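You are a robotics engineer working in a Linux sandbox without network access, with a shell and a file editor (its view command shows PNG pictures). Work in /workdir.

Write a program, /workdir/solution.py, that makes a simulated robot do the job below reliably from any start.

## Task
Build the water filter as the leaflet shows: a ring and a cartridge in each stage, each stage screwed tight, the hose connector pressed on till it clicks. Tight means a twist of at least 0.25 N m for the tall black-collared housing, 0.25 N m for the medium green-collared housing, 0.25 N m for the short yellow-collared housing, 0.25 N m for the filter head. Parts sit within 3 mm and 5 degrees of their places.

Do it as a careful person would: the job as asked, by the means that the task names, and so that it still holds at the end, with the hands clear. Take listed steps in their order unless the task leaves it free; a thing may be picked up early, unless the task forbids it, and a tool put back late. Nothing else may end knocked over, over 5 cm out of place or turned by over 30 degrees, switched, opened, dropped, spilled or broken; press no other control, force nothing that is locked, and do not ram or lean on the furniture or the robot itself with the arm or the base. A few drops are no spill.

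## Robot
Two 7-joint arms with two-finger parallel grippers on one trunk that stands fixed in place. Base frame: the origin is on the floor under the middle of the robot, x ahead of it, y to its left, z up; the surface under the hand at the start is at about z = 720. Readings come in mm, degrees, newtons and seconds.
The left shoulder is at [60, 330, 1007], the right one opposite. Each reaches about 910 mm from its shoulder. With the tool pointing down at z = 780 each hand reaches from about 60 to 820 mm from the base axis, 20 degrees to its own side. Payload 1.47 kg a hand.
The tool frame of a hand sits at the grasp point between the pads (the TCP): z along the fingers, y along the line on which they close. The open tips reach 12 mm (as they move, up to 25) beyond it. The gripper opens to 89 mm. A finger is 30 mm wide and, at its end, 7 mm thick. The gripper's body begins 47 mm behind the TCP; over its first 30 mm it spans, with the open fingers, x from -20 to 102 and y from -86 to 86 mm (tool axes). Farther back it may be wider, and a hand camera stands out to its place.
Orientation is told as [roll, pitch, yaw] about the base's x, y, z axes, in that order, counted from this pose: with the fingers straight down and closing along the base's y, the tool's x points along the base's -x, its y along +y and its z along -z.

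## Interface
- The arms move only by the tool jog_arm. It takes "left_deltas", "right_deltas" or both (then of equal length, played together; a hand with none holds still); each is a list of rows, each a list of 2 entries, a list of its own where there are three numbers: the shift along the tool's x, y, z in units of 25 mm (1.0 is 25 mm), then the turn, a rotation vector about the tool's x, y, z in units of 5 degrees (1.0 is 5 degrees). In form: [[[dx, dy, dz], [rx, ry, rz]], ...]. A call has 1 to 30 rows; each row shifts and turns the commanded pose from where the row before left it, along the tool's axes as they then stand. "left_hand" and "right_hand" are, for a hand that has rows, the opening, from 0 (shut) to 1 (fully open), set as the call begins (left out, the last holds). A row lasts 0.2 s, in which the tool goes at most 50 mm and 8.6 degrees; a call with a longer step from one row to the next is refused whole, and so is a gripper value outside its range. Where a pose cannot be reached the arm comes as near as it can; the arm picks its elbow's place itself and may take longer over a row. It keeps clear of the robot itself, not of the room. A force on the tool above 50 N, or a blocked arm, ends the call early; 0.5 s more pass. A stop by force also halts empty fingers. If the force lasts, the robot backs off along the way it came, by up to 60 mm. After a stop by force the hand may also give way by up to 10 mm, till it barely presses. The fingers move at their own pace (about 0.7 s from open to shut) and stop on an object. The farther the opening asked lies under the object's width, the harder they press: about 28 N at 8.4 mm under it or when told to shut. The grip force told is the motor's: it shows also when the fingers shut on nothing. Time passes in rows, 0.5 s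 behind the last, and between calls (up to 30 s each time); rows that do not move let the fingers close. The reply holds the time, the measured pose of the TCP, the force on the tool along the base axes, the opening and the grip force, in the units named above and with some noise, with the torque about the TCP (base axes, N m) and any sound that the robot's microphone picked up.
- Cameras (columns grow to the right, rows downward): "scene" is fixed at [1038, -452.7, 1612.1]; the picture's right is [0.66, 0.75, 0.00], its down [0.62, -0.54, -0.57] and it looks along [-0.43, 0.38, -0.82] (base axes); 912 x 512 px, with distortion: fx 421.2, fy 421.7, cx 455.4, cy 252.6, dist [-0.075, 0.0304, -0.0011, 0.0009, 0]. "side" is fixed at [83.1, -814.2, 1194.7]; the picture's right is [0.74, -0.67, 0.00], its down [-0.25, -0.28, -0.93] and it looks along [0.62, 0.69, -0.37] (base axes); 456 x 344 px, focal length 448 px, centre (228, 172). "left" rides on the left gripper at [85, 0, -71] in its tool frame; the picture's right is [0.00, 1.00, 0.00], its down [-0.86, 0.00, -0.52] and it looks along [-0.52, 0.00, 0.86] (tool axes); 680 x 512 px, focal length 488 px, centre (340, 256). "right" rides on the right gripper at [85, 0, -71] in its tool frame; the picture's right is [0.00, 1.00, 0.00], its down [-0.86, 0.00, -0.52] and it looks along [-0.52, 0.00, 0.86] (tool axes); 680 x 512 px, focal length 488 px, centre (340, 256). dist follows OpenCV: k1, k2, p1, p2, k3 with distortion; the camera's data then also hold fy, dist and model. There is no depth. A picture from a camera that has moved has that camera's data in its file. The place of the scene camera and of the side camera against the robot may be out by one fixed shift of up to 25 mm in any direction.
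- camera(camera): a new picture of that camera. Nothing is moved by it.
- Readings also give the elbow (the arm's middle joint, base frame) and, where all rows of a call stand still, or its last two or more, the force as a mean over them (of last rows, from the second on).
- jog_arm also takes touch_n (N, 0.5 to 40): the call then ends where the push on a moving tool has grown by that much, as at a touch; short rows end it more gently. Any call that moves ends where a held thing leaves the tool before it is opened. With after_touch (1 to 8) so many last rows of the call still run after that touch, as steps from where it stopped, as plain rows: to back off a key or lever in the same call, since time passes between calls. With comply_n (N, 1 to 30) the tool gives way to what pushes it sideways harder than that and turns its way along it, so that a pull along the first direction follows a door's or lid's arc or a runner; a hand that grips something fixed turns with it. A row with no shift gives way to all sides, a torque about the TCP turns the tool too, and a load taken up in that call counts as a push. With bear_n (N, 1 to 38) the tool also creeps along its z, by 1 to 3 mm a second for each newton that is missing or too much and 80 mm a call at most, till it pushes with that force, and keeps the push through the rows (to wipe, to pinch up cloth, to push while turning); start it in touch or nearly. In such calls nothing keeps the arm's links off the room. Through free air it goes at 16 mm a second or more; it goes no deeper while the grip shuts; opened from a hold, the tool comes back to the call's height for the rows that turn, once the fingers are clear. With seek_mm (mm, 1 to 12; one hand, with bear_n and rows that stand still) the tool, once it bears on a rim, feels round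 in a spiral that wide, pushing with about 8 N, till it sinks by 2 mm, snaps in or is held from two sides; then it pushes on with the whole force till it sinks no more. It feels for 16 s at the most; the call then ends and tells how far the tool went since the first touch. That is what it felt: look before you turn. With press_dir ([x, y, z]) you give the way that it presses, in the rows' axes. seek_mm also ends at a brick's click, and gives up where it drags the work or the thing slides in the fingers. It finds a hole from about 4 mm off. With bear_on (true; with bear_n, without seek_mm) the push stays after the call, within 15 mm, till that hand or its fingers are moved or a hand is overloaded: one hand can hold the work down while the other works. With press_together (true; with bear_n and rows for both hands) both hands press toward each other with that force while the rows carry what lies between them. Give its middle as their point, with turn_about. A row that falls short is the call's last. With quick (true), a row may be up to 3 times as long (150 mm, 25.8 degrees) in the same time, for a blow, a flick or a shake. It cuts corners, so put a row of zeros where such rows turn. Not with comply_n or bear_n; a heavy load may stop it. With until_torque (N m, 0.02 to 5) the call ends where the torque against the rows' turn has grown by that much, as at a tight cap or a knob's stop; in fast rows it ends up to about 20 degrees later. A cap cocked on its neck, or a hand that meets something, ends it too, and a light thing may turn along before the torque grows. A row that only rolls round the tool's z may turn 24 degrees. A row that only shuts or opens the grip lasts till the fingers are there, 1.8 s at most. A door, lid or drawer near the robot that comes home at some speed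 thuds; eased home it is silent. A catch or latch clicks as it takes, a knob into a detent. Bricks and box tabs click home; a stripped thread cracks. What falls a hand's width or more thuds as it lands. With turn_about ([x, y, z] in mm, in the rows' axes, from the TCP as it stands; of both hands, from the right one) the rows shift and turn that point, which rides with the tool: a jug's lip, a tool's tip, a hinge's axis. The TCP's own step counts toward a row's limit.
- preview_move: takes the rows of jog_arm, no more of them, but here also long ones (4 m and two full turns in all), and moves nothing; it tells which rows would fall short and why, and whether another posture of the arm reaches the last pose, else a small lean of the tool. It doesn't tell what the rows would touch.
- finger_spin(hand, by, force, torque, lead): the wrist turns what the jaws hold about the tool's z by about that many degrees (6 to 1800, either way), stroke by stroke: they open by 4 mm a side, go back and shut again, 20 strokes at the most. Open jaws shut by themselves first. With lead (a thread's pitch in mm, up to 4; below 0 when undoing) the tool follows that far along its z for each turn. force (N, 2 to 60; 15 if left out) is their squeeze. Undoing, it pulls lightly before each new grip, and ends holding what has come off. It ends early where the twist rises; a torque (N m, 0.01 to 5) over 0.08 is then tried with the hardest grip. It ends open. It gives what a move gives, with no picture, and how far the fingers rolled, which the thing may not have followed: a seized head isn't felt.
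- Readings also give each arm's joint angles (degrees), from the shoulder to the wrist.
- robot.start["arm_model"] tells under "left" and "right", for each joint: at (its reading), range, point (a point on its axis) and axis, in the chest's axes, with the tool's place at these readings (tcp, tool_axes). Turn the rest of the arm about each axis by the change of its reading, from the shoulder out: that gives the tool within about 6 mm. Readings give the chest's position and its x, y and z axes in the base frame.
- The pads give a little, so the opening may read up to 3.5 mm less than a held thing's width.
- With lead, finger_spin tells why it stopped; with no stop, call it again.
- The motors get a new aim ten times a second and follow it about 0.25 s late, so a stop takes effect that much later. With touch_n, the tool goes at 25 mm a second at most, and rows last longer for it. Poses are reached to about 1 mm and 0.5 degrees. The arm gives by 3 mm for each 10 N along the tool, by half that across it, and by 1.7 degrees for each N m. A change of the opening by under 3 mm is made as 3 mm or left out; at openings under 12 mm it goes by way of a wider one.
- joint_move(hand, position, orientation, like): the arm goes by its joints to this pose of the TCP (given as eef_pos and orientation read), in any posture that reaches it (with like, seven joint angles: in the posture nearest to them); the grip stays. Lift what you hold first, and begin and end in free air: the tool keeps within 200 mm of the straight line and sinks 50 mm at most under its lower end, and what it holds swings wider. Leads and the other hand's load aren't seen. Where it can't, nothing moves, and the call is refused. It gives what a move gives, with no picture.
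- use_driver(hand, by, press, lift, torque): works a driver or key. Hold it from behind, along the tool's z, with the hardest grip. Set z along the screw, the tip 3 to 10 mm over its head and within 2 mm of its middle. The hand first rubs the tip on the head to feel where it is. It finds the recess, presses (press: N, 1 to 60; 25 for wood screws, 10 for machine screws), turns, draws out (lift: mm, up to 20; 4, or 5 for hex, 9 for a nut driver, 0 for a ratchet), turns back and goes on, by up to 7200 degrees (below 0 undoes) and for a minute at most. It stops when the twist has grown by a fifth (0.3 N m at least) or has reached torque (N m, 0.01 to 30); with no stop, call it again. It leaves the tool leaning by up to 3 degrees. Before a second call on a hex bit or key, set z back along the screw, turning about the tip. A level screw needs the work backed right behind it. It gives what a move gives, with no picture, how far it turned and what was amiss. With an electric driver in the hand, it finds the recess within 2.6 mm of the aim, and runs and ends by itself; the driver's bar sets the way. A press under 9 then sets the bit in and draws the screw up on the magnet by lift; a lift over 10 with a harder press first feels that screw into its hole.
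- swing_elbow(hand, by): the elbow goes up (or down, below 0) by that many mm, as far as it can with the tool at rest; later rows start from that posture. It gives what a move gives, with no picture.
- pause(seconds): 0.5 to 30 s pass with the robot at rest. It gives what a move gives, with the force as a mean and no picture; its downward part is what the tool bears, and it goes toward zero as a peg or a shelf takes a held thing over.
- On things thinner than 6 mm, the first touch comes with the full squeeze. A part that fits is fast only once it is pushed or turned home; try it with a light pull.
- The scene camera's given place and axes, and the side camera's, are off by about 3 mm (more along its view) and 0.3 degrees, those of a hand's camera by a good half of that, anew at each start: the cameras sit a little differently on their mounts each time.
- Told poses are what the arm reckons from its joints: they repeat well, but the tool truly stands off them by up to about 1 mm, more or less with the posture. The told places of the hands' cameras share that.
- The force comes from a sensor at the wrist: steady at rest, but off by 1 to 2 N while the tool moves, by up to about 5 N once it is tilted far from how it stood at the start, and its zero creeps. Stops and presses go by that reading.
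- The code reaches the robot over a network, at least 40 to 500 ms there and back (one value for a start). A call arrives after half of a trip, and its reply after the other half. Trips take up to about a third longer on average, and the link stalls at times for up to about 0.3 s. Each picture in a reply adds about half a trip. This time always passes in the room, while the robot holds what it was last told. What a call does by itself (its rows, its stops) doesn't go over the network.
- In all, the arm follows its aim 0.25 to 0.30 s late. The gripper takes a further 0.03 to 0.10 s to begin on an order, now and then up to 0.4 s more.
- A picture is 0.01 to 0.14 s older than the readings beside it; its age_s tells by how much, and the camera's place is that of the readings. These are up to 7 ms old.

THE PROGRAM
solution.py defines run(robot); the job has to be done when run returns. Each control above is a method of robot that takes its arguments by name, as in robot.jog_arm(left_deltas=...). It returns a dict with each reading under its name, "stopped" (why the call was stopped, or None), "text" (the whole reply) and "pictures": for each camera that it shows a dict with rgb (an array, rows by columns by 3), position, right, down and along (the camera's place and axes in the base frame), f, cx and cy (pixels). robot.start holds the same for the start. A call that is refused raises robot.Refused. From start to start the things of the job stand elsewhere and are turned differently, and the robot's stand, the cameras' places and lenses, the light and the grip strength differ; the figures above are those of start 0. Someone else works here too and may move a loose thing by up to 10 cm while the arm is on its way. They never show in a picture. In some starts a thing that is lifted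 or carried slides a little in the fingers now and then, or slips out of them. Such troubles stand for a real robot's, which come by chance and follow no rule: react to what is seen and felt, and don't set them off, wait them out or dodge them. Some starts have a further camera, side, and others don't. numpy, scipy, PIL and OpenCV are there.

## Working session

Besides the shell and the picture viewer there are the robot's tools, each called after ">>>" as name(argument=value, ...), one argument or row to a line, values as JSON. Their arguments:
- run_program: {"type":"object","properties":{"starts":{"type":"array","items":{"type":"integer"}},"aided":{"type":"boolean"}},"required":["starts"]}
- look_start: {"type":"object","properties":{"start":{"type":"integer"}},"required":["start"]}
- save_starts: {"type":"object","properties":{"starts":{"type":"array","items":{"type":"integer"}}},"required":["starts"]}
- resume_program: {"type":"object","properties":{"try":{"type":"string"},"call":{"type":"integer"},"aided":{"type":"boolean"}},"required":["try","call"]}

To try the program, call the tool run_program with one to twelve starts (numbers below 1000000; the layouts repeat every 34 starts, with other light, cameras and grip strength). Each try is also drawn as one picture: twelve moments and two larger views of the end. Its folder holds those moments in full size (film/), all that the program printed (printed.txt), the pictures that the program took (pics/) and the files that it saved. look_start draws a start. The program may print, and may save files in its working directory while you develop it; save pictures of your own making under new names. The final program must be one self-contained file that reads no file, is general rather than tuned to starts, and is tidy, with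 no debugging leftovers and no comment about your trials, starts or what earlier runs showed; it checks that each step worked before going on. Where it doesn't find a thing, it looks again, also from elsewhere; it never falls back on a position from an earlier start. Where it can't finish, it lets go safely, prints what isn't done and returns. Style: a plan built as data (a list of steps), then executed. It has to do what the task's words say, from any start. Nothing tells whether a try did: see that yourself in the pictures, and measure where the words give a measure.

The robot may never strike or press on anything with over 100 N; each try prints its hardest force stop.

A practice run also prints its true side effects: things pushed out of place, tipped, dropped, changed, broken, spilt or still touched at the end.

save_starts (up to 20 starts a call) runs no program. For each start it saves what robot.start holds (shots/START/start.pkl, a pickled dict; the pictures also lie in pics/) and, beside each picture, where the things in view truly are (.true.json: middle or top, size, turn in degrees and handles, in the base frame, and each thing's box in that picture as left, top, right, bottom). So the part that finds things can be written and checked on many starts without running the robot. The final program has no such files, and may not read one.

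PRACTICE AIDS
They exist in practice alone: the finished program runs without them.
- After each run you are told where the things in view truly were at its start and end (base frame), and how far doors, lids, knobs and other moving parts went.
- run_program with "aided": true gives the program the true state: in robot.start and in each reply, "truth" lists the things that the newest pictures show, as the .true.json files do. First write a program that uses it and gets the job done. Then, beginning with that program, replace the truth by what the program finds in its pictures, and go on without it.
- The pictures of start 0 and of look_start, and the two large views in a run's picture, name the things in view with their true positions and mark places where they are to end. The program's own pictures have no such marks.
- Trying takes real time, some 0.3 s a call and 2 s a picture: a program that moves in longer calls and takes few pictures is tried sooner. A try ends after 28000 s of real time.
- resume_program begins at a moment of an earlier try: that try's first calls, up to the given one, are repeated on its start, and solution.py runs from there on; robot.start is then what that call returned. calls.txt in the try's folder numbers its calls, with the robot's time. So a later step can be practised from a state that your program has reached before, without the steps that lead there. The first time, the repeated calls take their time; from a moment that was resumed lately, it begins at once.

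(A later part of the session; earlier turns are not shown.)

>>> run_program(
  starts=[57,59,60,62,58,65,67,53,63,52,38,47],
  aided=true,
)

```text
start 57: the program ran to its end; ended at 847 s after 502 calls; force stops 0; side effects: none; picture: runs/020_start57/film.png
truly, at the start (base frame, mm): filter foot middle [640.0, -21.0, 752.0], turned -82.0 degrees; sealing ring middle [563.0, -246.0, 739.0], turned -91.0 degrees; carbon cartridge middle [681.0, -166.0, 753.0], turned 109.0 degrees; sealing ring middle [562.0, -324.0, 739.0], turned -91.0 degrees; zeolite cartridge middle [631.0, -173.0, 749.0], turned -91.0 degrees; sealing ring middle [641.0, -248.0, 739.0], turned -91.0 degrees; felt cartridge middle [561.0, -171.0, 745.0], turned -91.0 degrees; sealing ring middle [640.0, -326.0, 739.0], turned -91.0 degrees; mesh cartridge middle [707.0, -249.0, 739.0], turned -91.0 degrees; tall black-collared housing middle [682.0, 226.0, 757.0], turned -90.0 degrees; medium green-collared housing middle [682.0, 134.0, 753.0], turned -90.0 degrees; short yellow-collared housing middle [592.0, 220.0, 749.0], turned -125.0 degrees; filter head middle [567.0, 115.0, 747.0], turned 41.0 degrees; hose connector middle [781.0, -319.0, 734.0], turned -147.0 degrees; green housing tray middle [630.0, 180.0, 728.0], turned -90.0 degrees; cartridge board middle [629.0, -253.0, 728.0], turned -91.0 degrees
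truly, at the end (base frame, mm): filter foot middle [410.0, -20.0, 752.0], turned -79.0 degrees; sealing ring middle [410.0, -19.0, 774.0], turned -34.0 degrees; carbon cartridge middle [409.0, -20.0, 801.0], turned 108.0 degrees; sealing ring middle [410.0, -19.0, 831.0], turned -98.0 degrees; zeolite cartridge middle [409.0, -19.0, 854.0], turned -93.0 degrees; sealing ring middle [636.0, -247.0, 739.0], turned -86.0 degrees; felt cartridge middle [561.0, -171.0, 745.0], turned -91.0 degrees; sealing ring middle [640.0, -326.0, 739.0], turned -91.0 degrees; mesh cartridge middle [707.0, -249.0, 739.0], turned -91.0 degrees; tall black-collared housing middle [410.0, -20.0, 809.0], turned -158.0 degrees; medium green-collared housing middle [410.0, -20.0, 862.0], turned -157.0 degrees; short yellow-collared housing middle [592.0, 220.0, 749.0], turned -125.0 degrees; filter head middle [567.0, 115.0, 747.0], turned 41.0 degrees; hose connector middle [781.0, -319.0, 734.0], turned -147.0 degrees; blue t-shirt middle [463.0, -556.0, 765.0], its own corners (two of the hem, then the upper outer ends) [[563.0, -600.0, 722.0], [530.0, -581.0, 721.0], [560.0, -516.0, 750.0], [560.0, -531.0, 724.0]], the middle of its top edge [405.0, -534.0, 798.0], 12% lying open; cartridge board middle [629.0, -253.0, 728.0], turned -91.0 degrees

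start 59: the program ran to its end; ended at 2018 s after 889 calls; force stops 2, the hardest at 50 N; side effects: none; picture: runs/020_start59/film.png
truly, at the start (base frame, mm): filter foot middle [703.0, 133.0, 752.0], turned -7.0 degrees; sealing ring middle [614.0, -100.0, 739.0], turned -90.0 degrees; carbon cartridge middle [750.0, -25.0, 753.0], turned -90.0 degrees; sealing ring middle [614.0, -178.0, 739.0], turned -90.0 degrees; zeolite cartridge middle [680.0, -25.0, 749.0], turned -90.0 degrees; sealing ring middle [692.0, -100.0, 739.0], turned -90.0 degrees; felt cartridge middle [621.0, -17.0, 745.0], turned 77.0 degrees; sealing ring middle [692.0, -178.0, 739.0], turned -90.0 degrees; mesh cartridge middle [755.0, -162.0, 739.0], turned -116.0 degrees; tall black-collared housing middle [714.0, 388.0, 751.0], turned -100.0 degrees; medium green-collared housing middle [706.0, 268.0, 753.0], turned 171.0 degrees; short yellow-collared housing middle [628.0, 376.0, 749.0], turned -90.0 degrees; filter head middle [614.0, 272.0, 747.0], turned 32.0 degrees; hose connector middle [778.0, -254.0, 734.0], turned -91.0 degrees; green housing tray middle [680.0, 330.0, 728.0], turned -90.0 degrees; blue t-shirt middle [513.0, -406.0, 765.0], its own corners (two of the hem, then the upper outer ends) [[613.0, -450.0, 722.0], [580.0, -431.0, 721.0], [610.0, -366.0, 750.0], [610.0, -381.0, 724.0]], the middle of its top edge [455.0, -384.0, 798.0], 12% lying open
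truly, at the end (base frame, mm): filter foot middle [460.0, 71.0, 752.0], turned -27.0 degrees; sealing ring middle [460.0, 71.0, 774.0], turned -105.0 degrees; carbon cartridge middle [460.0, 71.0, 801.0], turned -105.0 degrees; sealing ring middle [460.0, 71.0, 831.0], turned -41.0 degrees; zeolite cartridge middle [460.0, 70.0, 854.0], turned -88.0 degrees; sealing ring middle [460.0, 70.0, 881.0], turned -41.0 degrees; felt cartridge middle [460.0, 71.0, 900.0], turned 77.0 degrees; sealing ring middle [460.0, 72.0, 922.0], turned -38.0 degrees; mesh cartridge middle [460.0, 71.0, 935.0], turned -118.0 degrees; tall black-collared housing middle [460.0, 71.0, 809.0], turned -128.0 degrees; medium green-collared housing middle [460.0, 71.0, 862.0], turned 112.0 degrees; short yellow-collared housing middle [460.0, 71.0, 908.0], turned -151.0 degrees; filter head middle [460.0, 71.0, 947.0], turned -23.0 degrees; hose connector middle [460.0, 71.0, 976.0], turned 100.0 degrees; blue t-shirt middle [513.0, -406.0, 765.0], its own corners (two of the hem, then the upper outer ends) [[613.0, -450.0, 722.0], [580.0, -431.0, 721.0], [610.0, -366.0, 750.0], [610.0, -381.0, 724.0]], the middle of its top edge [455.0, -384.0, 798.0], 12% lying open; green housing tray middle [680.0, 330.0, 728.0], turned -90.0 degrees

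start 60: the program ran to its end; ended at 1460 s after 795 calls; force stops 0; side effects: none; picture: runs/020_start60/film.png
truly, at the start (base frame, mm): filter foot middle [668.0, 37.0, 752.0], turned -92.0 degrees; sealing ring middle [557.0, -192.0, 739.0], turned -94.0 degrees; carbon cartridge middle [698.0, -126.0, 753.0], turned -94.0 degrees; sealing ring middle [552.0, -270.0, 739.0], turned -94.0 degrees; zeolite cartridge middle [628.0, -121.0, 749.0], turned -94.0 degrees; sealing ring middle [635.0, -197.0, 739.0], turned -94.0 degrees; felt cartridge middle [558.0, -117.0, 745.0], turned -94.0 degrees; sealing ring middle [630.0, -275.0, 739.0], turned -94.0 degrees; mesh cartridge middle [729.0, -224.0, 739.0], turned -3.0 degrees; tall black-collared housing middle [648.0, 275.0, 751.0], turned 61.0 degrees; medium green-collared housing middle [682.0, 184.0, 753.0], turned -90.0 degrees; short yellow-collared housing middle [551.0, 286.0, 749.0], turned 142.0 degrees; filter head middle [578.0, 184.0, 747.0], turned -90.0 degrees; hose connector middle [658.0, -370.0, 734.0], turned 45.0 degrees; cartridge board middle [623.0, -201.0, 728.0], turned -94.0 degrees; green housing tray middle [630.0, 230.0, 728.0], turned -90.0 degrees
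truly, at the end (base frame, mm): filter foot middle [400.0, 36.0, 752.0], turned -113.0 degrees; sealing ring middle [399.0, 37.0, 774.0], turned -89.0 degrees; carbon cartridge middle [399.0, 36.0, 801.0], turned -88.0 degrees; sealing ring middle [400.0, 35.0, 831.0], turned -60.0 degrees; zeolite cartridge middle [400.0, 36.0, 854.0], turned -91.0 degrees; sealing ring middle [399.0, 36.0, 881.0], turned -41.0 degrees; felt cartridge middle [400.0, 35.0, 900.0], turned -96.0 degrees; sealing ring middle [400.0, 35.0, 922.0], turned -43.0 degrees; mesh cartridge middle [400.0, 36.0, 935.0], turned -5.0 degrees; tall black-collared housing middle [400.0, 36.0, 809.0], turned 76.0 degrees; medium green-collared housing middle [400.0, 36.0, 862.0], turned -160.0 degrees; short yellow-collared housing middle [400.0, 36.0, 908.0], turned 66.0 degrees; filter head middle [400.0, 36.0, 947.0], turned -160.0 degrees; hose connector middle [400.0, 36.0, 976.0], turned 110.0 degrees; blue t-shirt middle [463.0, -506.0, 765.0], its own corners (two of the hem, then the upper outer ends) [[563.0, -550.0, 722.0], [530.0, -531.0, 721.0], [560.0, -466.0, 750.0], [560.0, -481.0, 724.0]], the middle of its top edge [405.0, -484.0, 798.0], 12% lying open; green housing tray middle [630.0, 230.0, 728.0], turned -90.0 degrees

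start 62: the program ran to its end; ended at 1517 s after 758 calls; force stops 0; side effects: none; picture: runs/020_start62/film.png
truly, at the start (base frame, mm): filter foot middle [621.0, 117.0, 752.0], turned -19.0 degrees; sealing ring middle [564.0, -100.0, 739.0], turned -90.0 degrees; carbon cartridge middle [677.0, -21.0, 753.0], turned 178.0 degrees; sealing ring middle [564.0, -178.0, 739.0], turned -90.0 degrees; zeolite cartridge middle [630.0, -25.0, 749.0], turned -90.0 degrees; sealing ring middle [642.0, -100.0, 739.0], turned -90.0 degrees; felt cartridge middle [560.0, -25.0, 745.0], turned -90.0 degrees; sealing ring middle [642.0, -178.0, 739.0], turned -90.0 degrees; mesh cartridge middle [750.0, -114.0, 735.0], turned 56.0 degrees; tall black-collared housing middle [680.0, 383.0, 757.0], turned -88.0 degrees; medium green-collared housing middle [683.0, 292.0, 753.0], turned -88.0 degrees; short yellow-collared housing middle [585.0, 369.0, 749.0], turned -102.0 degrees; filter head middle [597.0, 267.0, 747.0], turned 138.0 degrees; hose connector middle [737.0, -184.0, 743.0], turned 26.0 degrees; cartridge board middle [630.0, -105.0, 728.0], turned -90.0 degrees; blue t-shirt middle [463.0, -406.0, 765.0], its own corners (two of the hem, then the upper outer ends) [[563.0, -450.0, 722.0], [530.0, -431.0, 721.0], [560.0, -366.0, 750.0], [560.0, -381.0, 724.0]], the middle of its top edge [405.0, -384.0, 798.0], 12% lying open
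truly, at the end (base frame, mm): filter foot middle [409.0, 74.0, 752.0], turned -36.0 degrees; sealing ring middle [410.0, 75.0, 774.0], turned -107.0 degrees; carbon cartridge middle [409.0, 74.0, 801.0], turned 178.0 degrees; sealing ring middle [410.0, 74.0, 831.0], turned -31.0 degrees; zeolite cartridge middle [409.0, 74.0, 854.0], turned -93.0 degrees; sealing ring middle [409.0, 75.0, 881.0], turned -33.0 degrees; felt cartridge middle [410.0, 74.0, 900.0], turned -97.0 degrees; sealing ring middle [410.0, 75.0, 922.0], turned -34.0 degrees; mesh cartridge middle [409.0, 74.0, 935.0], turned 18.0 degrees; tall black-collared housing middle [409.0, 74.0, 809.0], turned -146.0 degrees; medium green-collared housing middle [409.0, 74.0, 862.0], turned -149.0 degrees; short yellow-collared housing middle [409.0, 74.0, 908.0], turned -165.0 degrees; filter head middle [409.0, 74.0, 947.0], turned 81.0 degrees; hose connector middle [409.0, 74.0, 976.0], turned -7.0 degrees; blue t-shirt middle [463.0, -406.0, 765.0], its own corners (two of the hem, then the upper outer ends) [[563.0, -450.0, 722.0], [530.0, -431.0, 721.0], [560.0, -366.0, 750.0], [560.0, -381.0, 724.0]], the middle of its top edge [405.0, -384.0, 798.0], 12% lying open; green housing tray middle [630.0, 335.0, 728.0], turned -88.0 degrees

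start 58: the program ran to its end; ended at 1042 s after 593 calls; force stops 0; side effects: mesh cartridge is still touched; picture: runs/020_start58/film.png
truly, at the start (base frame, mm): filter foot middle [616.0, 65.0, 752.0], turned 100.0 degrees; sealing ring middle [562.0, -148.0, 739.0], turned -89.0 degrees; carbon cartridge middle [675.0, -67.0, 753.0], turned 0.0 degrees; sealing ring middle [563.0, -226.0, 739.0], turned -89.0 degrees; zeolite cartridge middle [627.0, -72.0, 749.0], turned -89.0 degrees; sealing ring middle [640.0, -146.0, 739.0], turned -89.0 degrees; felt cartridge middle [557.0, -73.0, 745.0], turned -89.0 degrees; sealing ring middle [641.0, -224.0, 739.0], turned -89.0 degrees; mesh cartridge middle [746.0, -193.0, 736.0], turned 96.0 degrees; tall black-collared housing middle [695.0, 338.0, 751.0], turned -116.0 degrees; medium green-collared housing middle [682.0, 234.0, 753.0], turned -90.0 degrees; short yellow-collared housing middle [578.0, 326.0, 749.0], turned -90.0 degrees; filter head middle [578.0, 234.0, 747.0], turned -90.0 degrees; hose connector middle [740.0, -241.0, 743.0], turned 38.0 degrees; green housing tray middle [630.0, 280.0, 728.0], turned -90.0 degrees; cartridge board middle [628.0, -152.0, 728.0], turned -89.0 degrees
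truly, at the end (base frame, mm): filter foot middle [406.0, 66.0, 752.0], turned 77.0 degrees; sealing ring middle [405.0, 66.0, 774.0], turned -99.0 degrees; carbon cartridge middle [405.0, 65.0, 801.0], turned -2.0 degrees; sealing ring middle [405.0, 66.0, 831.0], turned -32.0 degrees; zeolite cartridge middle [406.0, 66.0, 854.0], turned -93.0 degrees; sealing ring middle [405.0, 66.0, 881.0], turned -28.0 degrees; felt cartridge middle [406.0, 65.0, 900.0], turned -94.0 degrees; sealing ring middle [406.0, 66.0, 922.0], turned -28.0 degrees; mesh cartridge middle [372.0, -406.0, 994.0], turned 40.0 degrees; tall black-collared housing middle [406.0, 66.0, 809.0], turned -109.0 degrees; medium green-collared housing middle [406.0, 66.0, 862.0], turned -151.0 degrees; short yellow-collared housing middle [406.0, 66.0, 908.0], turned -150.0 degrees; filter head middle [578.0, 234.0, 747.0], turned -90.0 degrees; hose connector middle [738.0, -239.0, 743.0], turned 124.0 degrees; blue t-shirt middle [463.0, -456.0, 765.0], its own corners (two of the hem, then the upper outer ends) [[563.0, -500.0, 722.0], [530.0, -481.0, 721.0], [560.0, -416.0, 750.0], [560.0, -431.0, 724.0]], the middle of its top edge [405.0, -434.0, 798.0], 12% lying open; green housing tray middle [630.0, 280.0, 728.0], turned -90.0 degrees

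start 65: the program ran to its end; ended at 1139 s after 658 calls; force stops 0; side effects: mesh cartridge is still touched; picture: runs/020_start65/film.png
truly, at the start (base frame, mm): filter foot middle [690.0, 177.0, 752.0], turned -95.0 degrees; sealing ring middle [614.0, -50.0, 739.0], turned -90.0 degrees; carbon cartridge middle [750.0, 25.0, 753.0], turned -90.0 degrees; sealing ring middle [614.0, -128.0, 739.0], turned -90.0 degrees; zeolite cartridge middle [680.0, 25.0, 749.0], turned -90.0 degrees; sealing ring middle [692.0, -50.0, 739.0], turned -90.0 degrees; felt cartridge middle [630.0, 43.0, 745.0], turned 13.0 degrees; sealing ring middle [692.0, -128.0, 739.0], turned -90.0 degrees; mesh cartridge middle [799.0, -55.0, 735.0], turned -33.0 degrees; tall black-collared housing middle [745.0, 421.0, 751.0], turned 21.0 degrees; medium green-collared housing middle [732.0, 340.0, 753.0], turned -86.0 degrees; short yellow-collared housing middle [639.0, 420.0, 749.0], turned -4.0 degrees; filter head middle [615.0, 313.0, 747.0], turned -101.0 degrees; hose connector middle [789.0, -120.0, 743.0], turned 40.0 degrees; cartridge board middle [680.0, -55.0, 728.0], turned -90.0 degrees; blue t-shirt middle [513.0, -356.0, 765.0], its own corners (two of the hem, then the upper outer ends) [[613.0, -400.0, 722.0], [580.0, -381.0, 721.0], [610.0, -316.0, 750.0], [610.0, -331.0, 724.0]], the middle of its top edge [455.0, -334.0, 798.0], 12% lying open
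truly, at the end (base frame, mm): filter foot middle [461.0, 70.0, 752.0], turned -115.0 degrees; sealing ring middle [461.0, 71.0, 774.0], turned -106.0 degrees; carbon cartridge middle [461.0, 71.0, 801.0], turned -74.0 degrees; sealing ring middle [461.0, 70.0, 831.0], turned -32.0 degrees; zeolite cartridge middle [461.0, 70.0, 854.0], turned -134.0 degrees; sealing ring middle [460.0, 71.0, 881.0], turned -63.0 degrees; felt cartridge middle [462.0, 70.0, 900.0], turned -31.0 degrees; sealing ring middle [462.0, 69.0, 922.0], turned -28.0 degrees; mesh cartridge middle [372.0, -406.0, 1000.0], turned 66.0 degrees; tall black-collared housing middle [461.0, 70.0, 809.0], turned -95.0 degrees; medium green-collared housing middle [461.0, 70.0, 862.0], turned -163.0 degrees; short yellow-collared housing middle [461.0, 70.0, 908.0], turned -17.0 degrees; filter head middle [615.0, 313.0, 747.0], turned -101.0 degrees; hose connector middle [788.0, -118.0, 743.0], turned 129.0 degrees; blue t-shirt middle [513.0, -356.0, 765.0], its own corners (two of the hem, then the upper outer ends) [[613.0, -400.0, 722.0], [580.0, -381.0, 721.0], [610.0, -316.0, 750.0], [610.0, -331.0, 724.0]], the middle of its top edge [455.0, -334.0, 798.0], 12% lying open; green housing tray middle [677.0, 382.0, 728.0], turned -86.0 degrees

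start 67: the program ran to its end; ended at 1532 s after 820 calls; force stops 0; side effects: none; picture: runs/020_start67/film.png
truly, at the start (base frame, mm): filter foot middle [642.0, 128.0, 752.0], turned -101.0 degrees; sealing ring middle [564.0, -100.0, 739.0], turned -90.0 degrees; carbon cartridge middle [689.0, -23.0, 753.0], turned -98.0 degrees; sealing ring middle [564.0, -178.0, 739.0], turned -90.0 degrees; zeolite cartridge middle [628.0, -9.0, 749.0], turned -24.0 degrees; sealing ring middle [642.0, -100.0, 739.0], turned -90.0 degrees; felt cartridge middle [560.0, -25.0, 745.0], turned -90.0 degrees; sealing ring middle [642.0, -178.0, 739.0], turned -90.0 degrees; mesh cartridge middle [708.0, -100.0, 739.0], turned -90.0 degrees; tall black-collared housing middle [677.0, 379.0, 751.0], turned -160.0 degrees; medium green-collared housing middle [669.0, 266.0, 753.0], turned -5.0 degrees; short yellow-collared housing middle [569.0, 394.0, 749.0], turned -15.0 degrees; filter head middle [582.0, 280.0, 747.0], turned -90.0 degrees; hose connector middle [808.0, -211.0, 733.0], turned 178.0 degrees; cartridge board middle [630.0, -105.0, 728.0], turned -90.0 degrees; blue t-shirt middle [463.0, -406.0, 765.0], its own corners (two of the hem, then the upper outer ends) [[563.0, -450.0, 722.0], [530.0, -431.0, 721.0], [560.0, -366.0, 750.0], [560.0, -381.0, 724.0]], the middle of its top edge [405.0, -384.0, 798.0], 12% lying open
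truly, at the end (base frame, mm): filter foot middle [458.0, 106.0, 752.0], turned -119.0 degrees; sealing ring middle [457.0, 106.0, 774.0], turned -103.0 degrees; carbon cartridge middle [457.0, 106.0, 801.0], turned -100.0 degrees; sealing ring middle [457.0, 106.0, 831.0], turned -92.0 degrees; zeolite cartridge middle [457.0, 106.0, 854.0], turned -28.0 degrees; sealing ring middle [458.0, 106.0, 881.0], turned -28.0 degrees; felt cartridge middle [458.0, 106.0, 900.0], turned -98.0 degrees; sealing ring middle [457.0, 105.0, 922.0], turned -37.0 degrees; mesh cartridge middle [457.0, 105.0, 935.0], turned -89.0 degrees; tall black-collared housing middle [458.0, 106.0, 809.0], turned -134.0 degrees; medium green-collared housing middle [458.0, 106.0, 862.0], turned -60.0 degrees; short yellow-collared housing middle [458.0, 106.0, 908.0], turned -73.0 degrees; filter head middle [458.0, 106.0, 947.0], turned -143.0 degrees; hose connector middle [457.0, 106.0, 976.0], turned -77.0 degrees; blue t-shirt middle [463.0, -406.0, 765.0], its own corners (two of the hem, then the upper outer ends) [[563.0, -450.0, 722.0], [530.0, -431.0, 721.0], [560.0, -366.0, 750.0], [560.0, -381.0, 724.0]], the middle of its top edge [405.0, -384.0, 798.0], 12% lying open; green housing tray middle [634.0, 326.0, 728.0], turned -90.0 degrees

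start 53: the program ran to its end; ended at 1385 s after 741 calls; force stops 0; side effects: none; picture: runs/020_start53/film.png
truly, at the start (base frame, mm): filter foot middle [638.0, -43.0, 752.0], turned -84.0 degrees; sealing ring middle [558.0, -259.0, 739.0], turned -88.0 degrees; carbon cartridge middle [664.0, -172.0, 753.0], turned 173.0 degrees; sealing ring middle [561.0, -337.0, 739.0], turned -88.0 degrees; zeolite cartridge middle [615.0, -190.0, 749.0], turned 89.0 degrees; sealing ring middle [636.0, -256.0, 739.0], turned -88.0 degrees; felt cartridge middle [551.0, -184.0, 745.0], turned -88.0 degrees; sealing ring middle [639.0, -334.0, 739.0], turned -88.0 degrees; mesh cartridge middle [702.0, -254.0, 739.0], turned -88.0 degrees; tall black-collared housing middle [662.0, 208.0, 751.0], turned -119.0 degrees; medium green-collared housing middle [679.0, 104.0, 753.0], turned -90.0 degrees; short yellow-collared housing middle [548.0, 187.0, 749.0], turned 49.0 degrees; filter head middle [548.0, 83.0, 747.0], turned -89.0 degrees; hose connector middle [753.0, -343.0, 735.0], turned 71.0 degrees; cartridge board middle [624.0, -262.0, 728.0], turned -88.0 degrees; green housing tray middle [627.0, 150.0, 728.0], turned -90.0 degrees
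truly, at the end (base frame, mm): filter foot middle [397.0, -20.0, 752.0], turned -123.0 degrees; sealing ring middle [427.0, -57.0, 754.0], turned -119.0 degrees; carbon cartridge middle [396.0, -20.0, 801.0], turned 174.0 degrees; sealing ring middle [397.0, -21.0, 831.0], turned -31.0 degrees; zeolite cartridge middle [396.0, -21.0, 854.0], turned 90.0 degrees; sealing ring middle [397.0, -21.0, 881.0], turned -19.0 degrees; felt cartridge middle [396.0, -20.0, 900.0], turned -87.0 degrees; sealing ring middle [647.0, -324.0, 739.0], turned -82.0 degrees; mesh cartridge middle [708.0, -246.0, 739.0], turned -87.0 degrees; tall black-collared housing middle [397.0, -20.0, 809.0], turned -16.0 degrees; medium green-collared housing middle [397.0, -20.0, 862.0], turned -157.0 degrees; short yellow-collared housing middle [397.0, -20.0, 908.0], turned -17.0 degrees; filter head middle [548.0, 83.0, 747.0], turned -89.0 degrees; hose connector middle [759.0, -337.0, 735.0], turned 59.0 degrees; blue t-shirt middle [463.0, -556.0, 765.0], its own corners (two of the hem, then the upper outer ends) [[563.0, -600.0, 722.0], [530.0, -581.0, 721.0], [560.0, -516.0, 750.0], [560.0, -531.0, 724.0]], the middle of its top edge [405.0, -534.0, 798.0], 12% lying open; cartridge board middle [630.0, -255.0, 728.0], turned -87.0 degrees

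start 63: the program ran to its end; ended at 1534 s after 836 calls; force stops 0; side effects: none; picture: runs/020_start63/film.png
truly, at the start (base frame, mm): filter foot middle [663.0, 116.0, 752.0], turned 114.0 degrees; sealing ring middle [614.0, -117.0, 739.0], turned -93.0 degrees; carbon cartridge middle [740.0, -40.0, 753.0], turned 38.0 degrees; sealing ring middle [609.0, -195.0, 739.0], turned -93.0 degrees; zeolite cartridge middle [684.0, -46.0, 749.0], turned -93.0 degrees; sealing ring middle [692.0, -122.0, 739.0], turned -93.0 degrees; felt cartridge middle [614.0, -42.0, 745.0], turned -93.0 degrees; sealing ring middle [687.0, -199.0, 739.0], turned -93.0 degrees; mesh cartridge middle [757.0, -126.0, 739.0], turned -93.0 degrees; tall black-collared housing middle [698.0, 375.0, 751.0], turned -69.0 degrees; medium green-collared housing middle [723.0, 262.0, 753.0], turned 4.0 degrees; short yellow-collared housing middle [628.0, 376.0, 749.0], turned -90.0 degrees; filter head middle [636.0, 261.0, 747.0], turned -167.0 degrees; hose connector middle [848.0, -188.0, 734.0], turned -153.0 degrees; blue t-shirt middle [513.0, -406.0, 765.0], its own corners (two of the hem, then the upper outer ends) [[613.0, -450.0, 722.0], [580.0, -431.0, 721.0], [610.0, -366.0, 750.0], [610.0, -381.0, 724.0]], the middle of its top edge [455.0, -384.0, 798.0], 12% lying open
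truly, at the end (base frame, mm): filter foot middle [461.0, 70.0, 752.0], turned 89.0 degrees; sealing ring middle [462.0, 70.0, 774.0], turned -116.0 degrees; carbon cartridge middle [461.0, 70.0, 801.0], turned 112.0 degrees; sealing ring middle [461.0, 69.0, 831.0], turned -41.0 degrees; zeolite cartridge middle [461.0, 70.0, 854.0], turned -93.0 degrees; sealing ring middle [461.0, 70.0, 881.0], turned -34.0 degrees; felt cartridge middle [461.0, 70.0, 900.0], turned -92.0 degrees; sealing ring middle [461.0, 70.0, 922.0], turned -37.0 degrees; mesh cartridge middle [461.0, 70.0, 935.0], turned -73.0 degrees; tall black-collared housing middle [461.0, 70.0, 809.0], turned -156.0 degrees; medium green-collared housing middle [461.0, 70.0, 862.0], turned -58.0 degrees; short yellow-collared housing middle [461.0, 70.0, 908.0], turned -149.0 degrees; filter head middle [461.0, 70.0, 947.0], turned 140.0 degrees; hose connector middle [461.0, 70.0, 976.0], turned 82.0 degrees; blue t-shirt middle [513.0, -406.0, 765.0], its own corners (two of the hem, then the upper outer ends) [[613.0, -450.0, 722.0], [580.0, -431.0, 721.0], [610.0, -366.0, 750.0], [610.0, -381.0, 724.0]], the middle of its top edge [455.0, -384.0, 798.0], 12% lying open; green housing tray middle [680.0, 330.0, 728.0], turned -90.0 degrees

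start 52: the program ran to its end; ended at 1696 s after 896 calls; force stops 0; side effects: none; picture: runs/020_start52/film.png
truly, at the start (base frame, mm): filter foot middle [709.0, 75.0, 752.0], turned 93.0 degrees; sealing ring middle [664.0, -150.0, 739.0], turned -90.0 degrees; carbon cartridge middle [800.0, -75.0, 753.0], turned -90.0 degrees; sealing ring middle [664.0, -228.0, 739.0], turned -90.0 degrees; zeolite cartridge middle [730.0, -75.0, 749.0], turned -90.0 degrees; sealing ring middle [742.0, -150.0, 739.0], turned -90.0 degrees; felt cartridge middle [660.0, -75.0, 745.0], turned -90.0 degrees; sealing ring middle [742.0, -228.0, 739.0], turned -90.0 degrees; mesh cartridge middle [808.0, -150.0, 739.0], turned -90.0 degrees; tall black-collared housing middle [774.0, 312.0, 757.0], turned -92.0 degrees; medium green-collared housing middle [771.0, 220.0, 753.0], turned -92.0 degrees; short yellow-collared housing middle [652.0, 333.0, 749.0], turned 179.0 degrees; filter head middle [667.0, 223.0, 747.0], turned -92.0 degrees; hose connector middle [871.0, -225.0, 734.0], turned -29.0 degrees; blue t-shirt middle [564.0, -456.0, 765.0], its own corners (two of the hem, then the upper outer ends) [[663.0, -500.0, 722.0], [630.0, -481.0, 721.0], [660.0, -416.0, 750.0], [661.0, -431.0, 724.0]], the middle of its top edge [505.0, -434.0, 798.0], 12% lying open
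truly, at the end (base frame, mm): filter foot middle [470.0, 71.0, 752.0], turned 75.0 degrees; sealing ring middle [471.0, 71.0, 774.0], turned -169.0 degrees; carbon cartridge middle [470.0, 71.0, 801.0], turned -107.0 degrees; sealing ring middle [470.0, 70.0, 831.0], turned -93.0 degrees; zeolite cartridge middle [470.0, 71.0, 854.0], turned -78.0 degrees; sealing ring middle [470.0, 70.0, 881.0], turned -39.0 degrees; felt cartridge middle [470.0, 71.0, 900.0], turned -92.0 degrees; sealing ring middle [470.0, 71.0, 922.0], turned -37.0 degrees; mesh cartridge middle [470.0, 71.0, 935.0], turned -115.0 degrees; tall black-collared housing middle [470.0, 71.0, 809.0], turned -147.0 degrees; medium green-collared housing middle [470.0, 71.0, 862.0], turned -139.0 degrees; short yellow-collared housing middle [470.0, 71.0, 908.0], turned 119.0 degrees; filter head middle [470.0, 71.0, 947.0], turned -146.0 degrees; hose connector middle [470.0, 71.0, 976.0], turned -141.0 degrees; blue t-shirt middle [564.0, -456.0, 765.0], its own corners (two of the hem, then the upper outer ends) [[663.0, -500.0, 722.0], [630.0, -481.0, 721.0], [660.0, -416.0, 750.0], [661.0, -431.0, 724.0]], the middle of its top edge [505.0, -434.0, 798.0], 12% lying open

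start 38: the program ran to its end; ended at 1424 s after 834 calls; force stops 0; side effects: none; picture: runs/020_start38/film.png
truly, at the start (base frame, mm): filter foot middle [702.0, 85.0, 752.0], turned -86.0 degrees; sealing ring middle [614.0, -150.0, 739.0], turned -90.0 degrees; carbon cartridge middle [750.0, -75.0, 753.0], turned -90.0 degrees; sealing ring middle [614.0, -228.0, 739.0], turned -90.0 degrees; zeolite cartridge middle [670.0, -70.0, 749.0], turned 141.0 degrees; sealing ring middle [692.0, -150.0, 739.0], turned -90.0 degrees; felt cartridge middle [610.0, -75.0, 745.0], turned -90.0 degrees; sealing ring middle [692.0, -228.0, 739.0], turned -90.0 degrees; mesh cartridge middle [771.0, -166.0, 739.0], turned -18.0 degrees; tall black-collared housing middle [687.0, 330.0, 751.0], turned 98.0 degrees; medium green-collared housing middle [737.0, 224.0, 753.0], turned -156.0 degrees; short yellow-collared housing middle [601.0, 321.0, 749.0], turned 37.0 degrees; filter head middle [628.0, 234.0, 747.0], turned -90.0 degrees; hose connector middle [779.0, -359.0, 734.0], turned 103.0 degrees; blue t-shirt middle [513.0, -456.0, 765.0], its own corners (two of the hem, then the upper outer ends) [[613.0, -500.0, 722.0], [580.0, -481.0, 721.0], [610.0, -416.0, 750.0], [610.0, -431.0, 724.0]], the middle of its top edge [455.0, -434.0, 798.0], 12% lying open; green housing tray middle [680.0, 280.0, 728.0], turned -90.0 degrees
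truly, at the end (base frame, mm): filter foot middle [448.0, 67.0, 752.0], turned -105.0 degrees; sealing ring middle [449.0, 67.0, 774.0], turned -111.0 degrees; carbon cartridge middle [448.0, 67.0, 801.0], turned -74.0 degrees; sealing ring middle [448.0, 66.0, 831.0], turned -38.0 degrees; zeolite cartridge middle [449.0, 67.0, 854.0], turned 141.0 degrees; sealing ring middle [448.0, 66.0, 881.0], turned -35.0 degrees; felt cartridge middle [448.0, 67.0, 900.0], turned -90.0 degrees; sealing ring middle [449.0, 66.0, 922.0], turned -37.0 degrees; mesh cartridge middle [449.0, 67.0, 935.0], turned 51.0 degrees; tall black-collared housing middle [448.0, 67.0, 809.0], turned -104.0 degrees; medium green-collared housing middle [448.0, 67.0, 862.0], turned 142.0 degrees; short yellow-collared housing middle [448.0, 67.0, 908.0], turned -25.0 degrees; filter head middle [448.0, 67.0, 947.0], turned -148.0 degrees; hose connector middle [449.0, 67.0, 976.0], turned -37.0 degrees; blue t-shirt middle [513.0, -456.0, 765.0], its own corners (two of the hem, then the upper outer ends) [[613.0, -500.0, 722.0], [580.0, -481.0, 721.0], [610.0, -416.0, 750.0], [610.0, -431.0, 724.0]], the middle of its top edge [455.0, -434.0, 798.0], 12% lying open; green housing tray middle [680.0, 280.0, 728.0], turned -90.0 degrees

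start 47: the program ran to its end; ended at 1466 s after 837 calls; force stops 0; side effects: none; picture: runs/020_start47/film.png
truly, at the start (base frame, mm): filter foot middle [696.0, 122.0, 752.0], turned -100.0 degrees; sealing ring middle [610.0, -93.0, 739.0], turned -91.0 degrees; carbon cartridge middle [747.0, -20.0, 753.0], turned -91.0 degrees; sealing ring middle [609.0, -171.0, 739.0], turned -91.0 degrees; zeolite cartridge middle [677.0, -19.0, 749.0], turned -91.0 degrees; sealing ring middle [688.0, -94.0, 739.0], turned -91.0 degrees; felt cartridge middle [607.0, -18.0, 745.0], turned -91.0 degrees; sealing ring middle [687.0, -172.0, 739.0], turned -91.0 degrees; mesh cartridge middle [763.0, -225.0, 735.0], turned -143.0 degrees; tall black-collared housing middle [751.0, 400.0, 751.0], turned 137.0 degrees; medium green-collared housing middle [709.0, 269.0, 753.0], turned 10.0 degrees; short yellow-collared housing middle [611.0, 362.0, 749.0], turned -57.0 degrees; filter head middle [628.0, 284.0, 747.0], turned -90.0 degrees; hose connector middle [750.0, -123.0, 743.0], turned -171.0 degrees; blue t-shirt middle [513.0, -406.0, 765.0], its own corners (two of the hem, then the upper outer ends) [[613.0, -450.0, 722.0], [580.0, -431.0, 721.0], [610.0, -366.0, 750.0], [610.0, -381.0, 724.0]], the middle of its top edge [455.0, -384.0, 798.0], 12% lying open; green housing tray middle [680.0, 330.0, 728.0], turned -90.0 degrees
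truly, at the end (base frame, mm): filter foot middle [499.0, 117.0, 752.0], turned -119.0 degrees; sealing ring middle [499.0, 117.0, 774.0], turned -104.0 degrees; carbon cartridge middle [499.0, 118.0, 801.0], turned -106.0 degrees; sealing ring middle [498.0, 117.0, 831.0], turned -38.0 degrees; zeolite cartridge middle [499.0, 118.0, 854.0], turned -90.0 degrees; sealing ring middle [499.0, 117.0, 881.0], turned -39.0 degrees; felt cartridge middle [498.0, 117.0, 900.0], turned -89.0 degrees; sealing ring middle [499.0, 117.0, 922.0], turned -37.0 degrees; mesh cartridge middle [499.0, 117.0, 935.0], turned -71.0 degrees; tall black-collared housing middle [499.0, 117.0, 809.0], turned -121.0 degrees; medium green-collared housing middle [499.0, 117.0, 862.0], turned -42.0 degrees; short yellow-collared housing middle [499.0, 117.0, 908.0], turned -110.0 degrees; filter head middle [499.0, 117.0, 947.0], turned -139.0 degrees; hose connector middle [499.0, 117.0, 976.0], turned -2.0 degrees; blue t-shirt middle [513.0, -406.0, 765.0], its own corners (two of the hem, then the upper outer ends) [[613.0, -450.0, 722.0], [580.0, -431.0, 721.0], [610.0, -366.0, 750.0], [610.0, -381.0, 724.0]], the middle of its top edge [455.0, -384.0, 798.0], 12% lying open; green housing tray middle [680.0, 330.0, 728.0], turned -90.0 degrees
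```

```bash
cd /workdir; for s in 57 58 65 53 59 60 62 67 63 52 38 47; do echo == $s; grep -E "^[a-zA-Z]|DROP|search|survey|narrowing|eased|held thing|   ! " runs/020_start$s/printed.txt | cut -c1-230 | tail -22; done
```

```text
== 57
  17   41 survey 14 of 14 conn [ 784 -320  732] t93 s0.49 err[ 2.8 -0.7 -2.2] T90
  28   71    ! jog_arm {'stopped': 'stopped in row 6 (right hand): the held thing left the tool; the commanded pose is now the measured one'}
set_out foot: the right arm was stopped: stopped in row 6 (right hand): the held thing left the tool; the commanded pose is now the measured one
  34   78   search foot [641 -22 750] t1 s0.74 err[ 0.9 -0.9 -1.5] T0
 138  251   eased 0.6
 251  450    ! jog_arm {'stopped': 'stopped in row 3 (right hand): the held thing left the tool; the commanded pose is now the measured one'}
lay ring: the fingers did not close on the ring
lay ring: the fingers did not close on the ring
 321  551   eased -0.4
 435  749    ! jog_arm {'stopped': 'stopped in row 3 (right hand): the held thing left the tool; the commanded pose is now the measured one'}
lay ring: the right arm was stopped: stopped in row 3 (right hand): the held thing left the tool; the commanded pose is now the measured one
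 441  756   search ring [ 639 -250  740] t0 s0.78 err[-1.2  0.3  0.6] T0
 453  774    ! jog_arm {'stopped': 'stopped in row 3 (right hand): the held thing left the tool; the commanded pose is now the measured one'}
lay ring: the fingers did not close on the ring
lay ring: the fingers did not close on the ring
lay ring: the fingers did not close on the ring
lay ring: the fingers did not close on the ring
Not done: lay ring, put felt cartridge, put short housing, screw short housing, lay ring, put mesh cartridge, put head, screw head, press connector
== 58
  17   41 survey 14 of 14 tall [696 336 752] t90 s0.67 err[ 0.9 -1.7  1. ] T90 conn [ 740 -241  744] t89 s0.58 err[ 0.  -0.5  1.4] T90 mesh [ 747 -194  738] t28 s0.58 err[ 0.6 -0.8  1.7] T30
put mesh cartridge: there is no place to set the mesh cartridge down
while recovering: there is no place to set the mesh cartridge down
put mesh cartridge: there is no place to set the mesh cartridge down
while recovering: there is no place to set the mesh cartridge down
put mesh cartridge: there is no place to set the mesh cartridge down
while recovering: there is no place to set the mesh cartridge down
put mesh cartridge: there is no place to set the mesh cartridge down
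while recovering: there is no place to set the mesh cartridge down
put mesh cartridge: there is no place to set the mesh cartridge down
while recovering: there is no place to set the mesh cartridge down
Not done: put mesh cartridge, put head, screw head, press connector
== 65
  17   38 survey 14 of 14 tall [748 420 752] t90 s0.52 err[ 3.2 -0.8  1.1] T90 conn [ 791 -119  741] t90 s0.64 err[ 2.   0.9 -1.8] T90 carb [748  25 758] t4 s0.92 err[-1.5 -0.4  4.8] T0 mesh [796 -55 740] t23 s0.47 err[-2.7 -0.1  
 361  643   search medi [707 401 754] t1 s0.69 err[ 0.9 -1.1  1.2] T0
put mesh cartridge: there is no place to set the mesh cartridge down
while recovering: there is no place to set the mesh cartridge down
put mesh cartridge: there is no place to set the mesh cartridge down
while recovering: there is no place to set the mesh cartridge down
put mesh cartridge: there is no place to set the mesh cartridge down
while recovering: there is no place to set the mesh cartridge down
put mesh cartridge: there is no place to set the mesh cartridge down
while recovering: there is no place to set the mesh cartridge down
put mesh cartridge: there is no place to set the mesh cartridge down
while recovering: there is no place to set the mesh cartridge down
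Not done: put mesh cartridge, put head, screw head, press connector
== 53
  37  108   search foot [634 -38 751] t1 s0.80 err[-2.3  1.5 -0.7] T0
  49  128    ! jog_arm {'stopped': 'stopped in row 5 (right hand): the held thing left the tool; the commanded pose is now the measured one'}
set_out foot: the right arm was stopped: stopped in row 5 (right hand): the held thing left the tool; the commanded pose is now the measured one
  55  137   search foot [631 -39 751] t1 s0.81 err[-2.   1.6 -0.8] T0
  69  161    ! jog_arm {'stopped': 'stopped in row 8 (right hand): the held thing left the tool; the commanded pose is now the measured one'}
set_out foot: the right arm was stopped: stopped in row 8 (right hand): the held thing left the tool; the commanded pose is now the measured one
  75  171   search foot [478 -28 751] t0 s0.77 err[-1.9  0.  -0.8] T0
  94  198   search foot [390 -20 752] t1 s0.75 err[-1.5  0.8 -0. ] T0
 157  322    ! jog_arm {'stopped': 'stopped in row 1 (right hand): the held thing left the tool; the commanded pose is now the measured one'}
lay ring: the right arm was stopped: stopped in row 1 (right hand): the held thing left the tool; the commanded pose is now the measured one
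 246  483   eased 1.2
lay ring: the fingers did not close on the ring
lay ring: the fingers did not close on the ring
lay ring: the fingers did not close on the ring
lay ring: the fingers did not close on the ring
lay ring: the fingers did not close on the ring
lay ring: the fingers did not close on the ring
lay ring: the fingers did not close on the ring
 734 1372    ! jog_arm {'stopped': 'stopped in row 3 (right hand): the held thing left the tool; the commanded pose is now the measured one'}
lay ring: the right arm was stopped: stopped in row 3 (right hand): the held thing left the tool; the commanded pose is now the measured one
 740 1381   search ring [ 647 -324  739] t0 s0.88 err[-0.3  0.3 -0.5] T0
Not done: lay ring, put mesh cartridge, put head, screw head, press connector
== 59
 867 1970    ! jog_arm {'stops so far': '2, the hardest at 50 N'}
 868 1972    ! jog_arm {'stops so far': '2, the hardest at 50 N'}
 869 1974    ! jog_arm {'stops so far': '2, the hardest at 50 N'}
 870 1976    ! jog_arm {'stops so far': '2, the hardest at 50 N'}
 871 1978    ! jog_arm {'stops so far': '2, the hardest at 50 N'}
 872 1980    ! jog_arm {'stops so far': '2, the hardest at 50 N'}
 873 1982    ! jog_arm {'stops so far': '2, the hardest at 50 N'}
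 874 1984    ! jog_arm {'stops so far': '2, the hardest at 50 N'}
 875 1987    ! jog_arm {'heard': 'snap', 'stops so far': '2, the hardest at 50 N'}
 876 1989    ! jog_arm {'stops so far': '2, the hardest at 50 N'}
 877 1991    ! jog_arm {'stops so far': '2, the hardest at 50 N'}
 878 1992    ! jog_arm {'stops so far': '2, the hardest at 50 N'}
 879 1994    ! jog_arm {'stops so far': '2, the hardest at 50 N'}
 880 1996    ! jog_arm {'stops so far': '2, the hardest at 50 N'}
 881 1998    ! jog_arm {'stops so far': '2, the hardest at 50 N'}
 882 2000    ! jog_arm {'stops so far': '2, the hardest at 50 N'}
 883 2002    ! jog_arm {'stops so far': '2, the hardest at 50 N'}
 884 2004    ! jog_arm {'stops so far': '2, the hardest at 50 N'}
 886 2007    ! jog_arm {'stops so far': '2, the hardest at 50 N'}
 888 2013    ! jog_arm {'stops so far': '2, the hardest at 50 N'}
 889 2018    ! joint_move {'stops so far': '2, the hardest at 50 N'}
The filter is built.
== 60
  17   43 survey 14 of 14 tall [648 273 752] t89 s0.59 err[ 0.4 -2.4  0.8] T90 conn [ 657 -370  732] t91 s0.67 err[-0.7  0.2 -2. ] T90
 256  514    ! jog_arm {'stopped': 'stopped in row 10 (right hand): the held thing left the tool; the commanded pose is now the measured one'}
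lay ring: the right arm was stopped: stopped in row 10 (right hand): the held thing left the tool; the commanded pose is now the measured one
 262  521   search ring [ 487 -152  721] t0 s1.17 err[ 0.3 -0.5 -0.8] T0
 783 1441    ! jog_arm {'heard': 'snap'}
The filter is built.
== 62
  17   45 survey 14 of 14 tall [685 385 751] t1 s0.89 err[ 5.3  1.7 -5.5] T0 medi [688 292 748] t1 s0.79 err[ 5.5 -0.2 -5. ] T0 shor [591 370 743] t2 s0.86 err[ 5.6  1.1 -5.6] T0 head [602 268 741] t1 s0.70 err[ 5.   0.8 -6.3] T0 
 744 1492    ! jog_arm {'heard': 'snap'}
The filter is built.
== 67
  17   43 survey 13 of 14 tall [676 380 750] t90 s0.84 err[-0.6  1.4 -1.2] T90 ring [ 642 -101  731] t14 s0.45 err[-0.3 -1.5 -7.7] T0
  56  144   search filter 0.57 [457.  104.5 720. ]
calibrate foot: the foot has moved
 308  592   eased 0.2
 728 1352 survey 1 of 1 conn [ 810 -211  733] t99 s0.35 err[ 1.6  0.1 -0.2] T97
 732 1369   search conn [ 809 -210  734] t96 s0.52 err[0.6 0.5 1.4] T97
 809 1513    ! jog_arm {'heard': 'snap'}
The filter is built.
== 63
  17   46 survey 14 of 14 tall [699 374 749] t90 s0.76 err[ 0.9 -0.6 -2. ] T90 conn [ 848 -190  732] t90 s0.53 err[ 0.  -2.3 -1.6] T90
  36  104   search foot [601 101 750] t1 s0.86 err[-0.4 -0.6 -1.6] T0
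 757 1394   narrowing, short 4.2
 822 1510    ! jog_arm {'heard': 'snap'}
The filter is built.
== 52
  17   48 survey 14 of 14 conn [ 871 -226  732] t92 s0.51 err[ 0.  -1.3 -2.4] T90
  81  188    ! jog_arm {'stopped': 'stopped in row 8 (right hand): the held thing left the tool; the commanded pose is now the measured one'}
lay ring: the right arm was stopped: stopped in row 8 (right hand): the held thing left the tool; the commanded pose is now the measured one
  87  196   search ring [560  16 722] t1 s1.07
 294  585    ! jog_arm {'stopped': 'stopped in row 5 (right hand): the held thing left the tool; the commanded pose is now the measured one'}
lay ring: the right arm was stopped: stopped in row 5 (right hand): the held thing left the tool; the commanded pose is now the measured one
 300  593   search ring [ 664 -231  739] t0 s0.89 err[-0.4 -1.2  0.1] T0
 819 1557    ! jog_arm {'stopped': 'stopped in row 15 (right hand): the held thing left the tool; the commanded pose is now the measured one'}
press connector: the right arm was stopped: stopped in row 15 (right hand): the held thing left the tool; the commanded pose is now the measured one
 826 1572   search conn [ 590 -227  734] t91 s0.65 err[-0.6 -0.6  0.2] T90
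 882 1671    ! jog_arm {'heard': 'snap'}
The filter is built.
== 38
  17   44 survey 14 of 14 tall [684 329 753] t89 s0.58 err[-2.7 -1.4  1.7] T90 conn [ 779 -360  731] t88 s0.52 err[-0.1 -1.1 -3.1] T90
 821 1402    ! jog_arm {'heard': 'snap'}
The filter is built.
== 47
  17   45 survey 14 of 14 tall [756 400 745] t92 s0.69 err[ 5.2  0.3 -6.2] T90 medi [713 268 749] t0 s0.76 err[ 3.9 -1.  -4.1] T0 shor [615 362 746] t1 s0.89 err[ 3.9 -0.5 -3.2] T0 conn [ 748 -125  748] t90 s0.59 err[-1.8 -1.6  5.
  56  144   search filter 0.57 [498.7 114.9 720. ]
calibrate foot: the foot has moved
 824 1446    ! jog_arm {'heard': 'snap'}
The filter is built.
```

```bash
cd /workdir; sed -n '/^ 43[0-9] /,$p' runs/020_start57/printed.txt | cut -c1-220 | head -48; echo; grep -B12 -m1 "no place" runs/020_start58/printed.txt | cut -c1-220;  grep -B8 -m1 "no place" runs/020_start65/printed.txt | cut -c1-220
```

```text
 431  742   last ring [ 640 -247  739] t0 s0.68 err[-0.7  0.6 -0.1] T0 moved 0.1
 434  748   grip w 9.2 of 10.8 short 0.5 [-0.5 -0.9  1.3]
 435  749    ! jog_arm {'stopped': 'stopped in row 3 (right hand): the held thing left the tool; the commanded pose is now the measured one'}
lay ring: the right arm was stopped: stopped in row 3 (right hand): the held thing left the tool; the commanded pose is now the measured one
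 441  756   search ring [ 639 -250  740] t0 s0.78 err[-1.2  0.3  0.6] T0
 441  756 STEP lay ring
 445  761   seen ring [ 639 -250  739] t0 s0.88 err[-1.3  0.4 -0.2] T0 0.78 0.79 moved 0.8
 445  761   grasp right top cost 0.9 lean 0 w 11 
 450  768   last ring [ 639 -249  739] t0 s0.72 err[-1.3  0.5 -0.2] T0 moved 0.1
 453  774    ! jog_arm {'stopped': 'stopped in row 3 (right hand): the held thing left the tool; the commanded pose is now the measured one'}
 453  774   grip w 0.0 of 10.8 short 1.3 [-0.5 -0.4  0.8]
lay ring: the fingers did not close on the ring
 456  779 STEP lay ring
 460  783   seen ring [ 638 -250  739] t0 s0.88 err[-0.9  0.1  0.1] T0 0.79 0.78 moved 0.8
 460  783   grasp right top cost 0.8 lean 0 w 11 
 465  789   last ring [ 638 -250  739] t0 s0.72 err[-0.9  0.2  0.1] T0 moved 0.2
 468  796   grip w 0.0 of 10.8 short 1.0 [-0.5  0.5  3.3]
lay ring: the fingers did not close on the ring
 471  800 STEP lay ring
 475  805   seen ring [ 636 -249  739] t1 s0.89 err[-0.9  1.   0.2] T0 0.79 0.79 moved 2.2
 475  805   grasp right top cost 0.8 lean 0 w 11 
 480  811   last ring [ 636 -249  739] t1 s0.70 err[-0.8  1.1  0.2] T0 moved 0.1
 483  818   grip w 0.0 of 10.8 short -0.0 [-0.1  0.  -0.6]
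lay ring: the fingers did not close on the ring
 486  822 STEP lay ring
 490  826   seen ring [ 635 -251  739] t0 s0.87 err[-0.7 -0.1 -0.5] T0 0.78 0.76 moved 2.4
 490  826   grasp right top cost 0.9 lean 0 w 11 
 495  832   last ring [ 635 -251  739] t0 s0.71 err[-0.6  0.  -0.5] T0 moved 0.1
 498  839   grip w 0.0 of 10.8 short 1.5 [ 0.3 -0.5  2.3]
lay ring: the fingers did not close on the ring
 502  847   park [-3.2 -0.   2.9 -0.3  1.3  0.6 -1. ]
Not done: lay ring, put felt cartridge, put short housing, screw short housing, lay ring, put mesh cartridge, put head, screw head, press connector
                                                                                                                                                                                                                            

 557  984   track 0.81 [-0.7  0.8] shor [405  66 908] t0 s0.00 err[-1.2 -0.2  0. ] T0
 562  992   lower [-0.6  0.   0.2] F [-0.7  0.9 -0.5]
 568  999   seen ring [405  66 921] t3 s0.88 err[-0.9 -0.2 -1.1] T0 0.78 0.75 moved 1.6
 568  999   track 0.89 [ 0.1 -0. ] shor [405  66 908] t0 s0.00 err[-1.1 -0.2  0. ] T0
 568  999   seat off [ 0.3 -0.1 -1.6]
 568  999   track 0.89 [ 0. -0.] shor [405  66 908] t0 s0.00 err[-1.1 -0.2  0. ] T0
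 568  999 STEP put mesh cartridge
 572 1006   seen mesh [ 747 -193  736] t28 s0.93 err[-0.5  0.5 -0.1] T29 0.80 0.81 moved 2.2
 572 1006   grasp right side cost 4.6 lean 10 w 32 
 577 1014   last mesh [ 747 -193  736] t28 s0.73 err[-0.4  0.3 -0.1] T29 moved 0.1
 580 1020   grip w 32.0 of 32.0 short -0.2 [-0.9  1.1 -0.9]
 582 1022   hold mesh [ 746 -192  765] t31 s0.54 err[-1.4  0.9  0.5] T29 exp mesh [ 747 -192  764] t28 s0.93 err[-0.4  0.7 -0. ] T29 d [ 0.9 -0.1 -0.6] ang 4.5
put mesh cartridge: there is no place to set the mesh cartridge down
 633 1096   seat off [ 0.1 -0.8 -0. ]
 633 1096   track 0.83 [ 0.  -0.3] shor [461  70 908] t0 s0.00 err[ 0.4 -0.1  0. ] T0
 633 1096 STEP put mesh cartridge
 637 1104   seen mesh [799 -55 735] t27 s0.94 err[-1.1  0.4  0.4] T26 0.83 0.78 moved 5.7
 637 1104   grasp right side cost 4.1 lean 20 w 32 
 642 1111   last mesh [799 -55 735] t27 s0.80 err[-0.8  0.4  0.4] T26 moved 0.2
 645 1117   grip w 31.6 of 32.0 short -0.5 [ 0.2 -0.7  1.2]
 647 1119   hold mesh [800 -55 764] t28 s0.63 err[0.4 0.4 1. ] T26 exp mesh [799 -55 763] t27 s0.94 err[-0.7  0.1 -0.1] T26 d [ 1.4 -0.2 -0.7] ang 2.0
put mesh cartridge: there is no place to set the mesh cartridge down
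```

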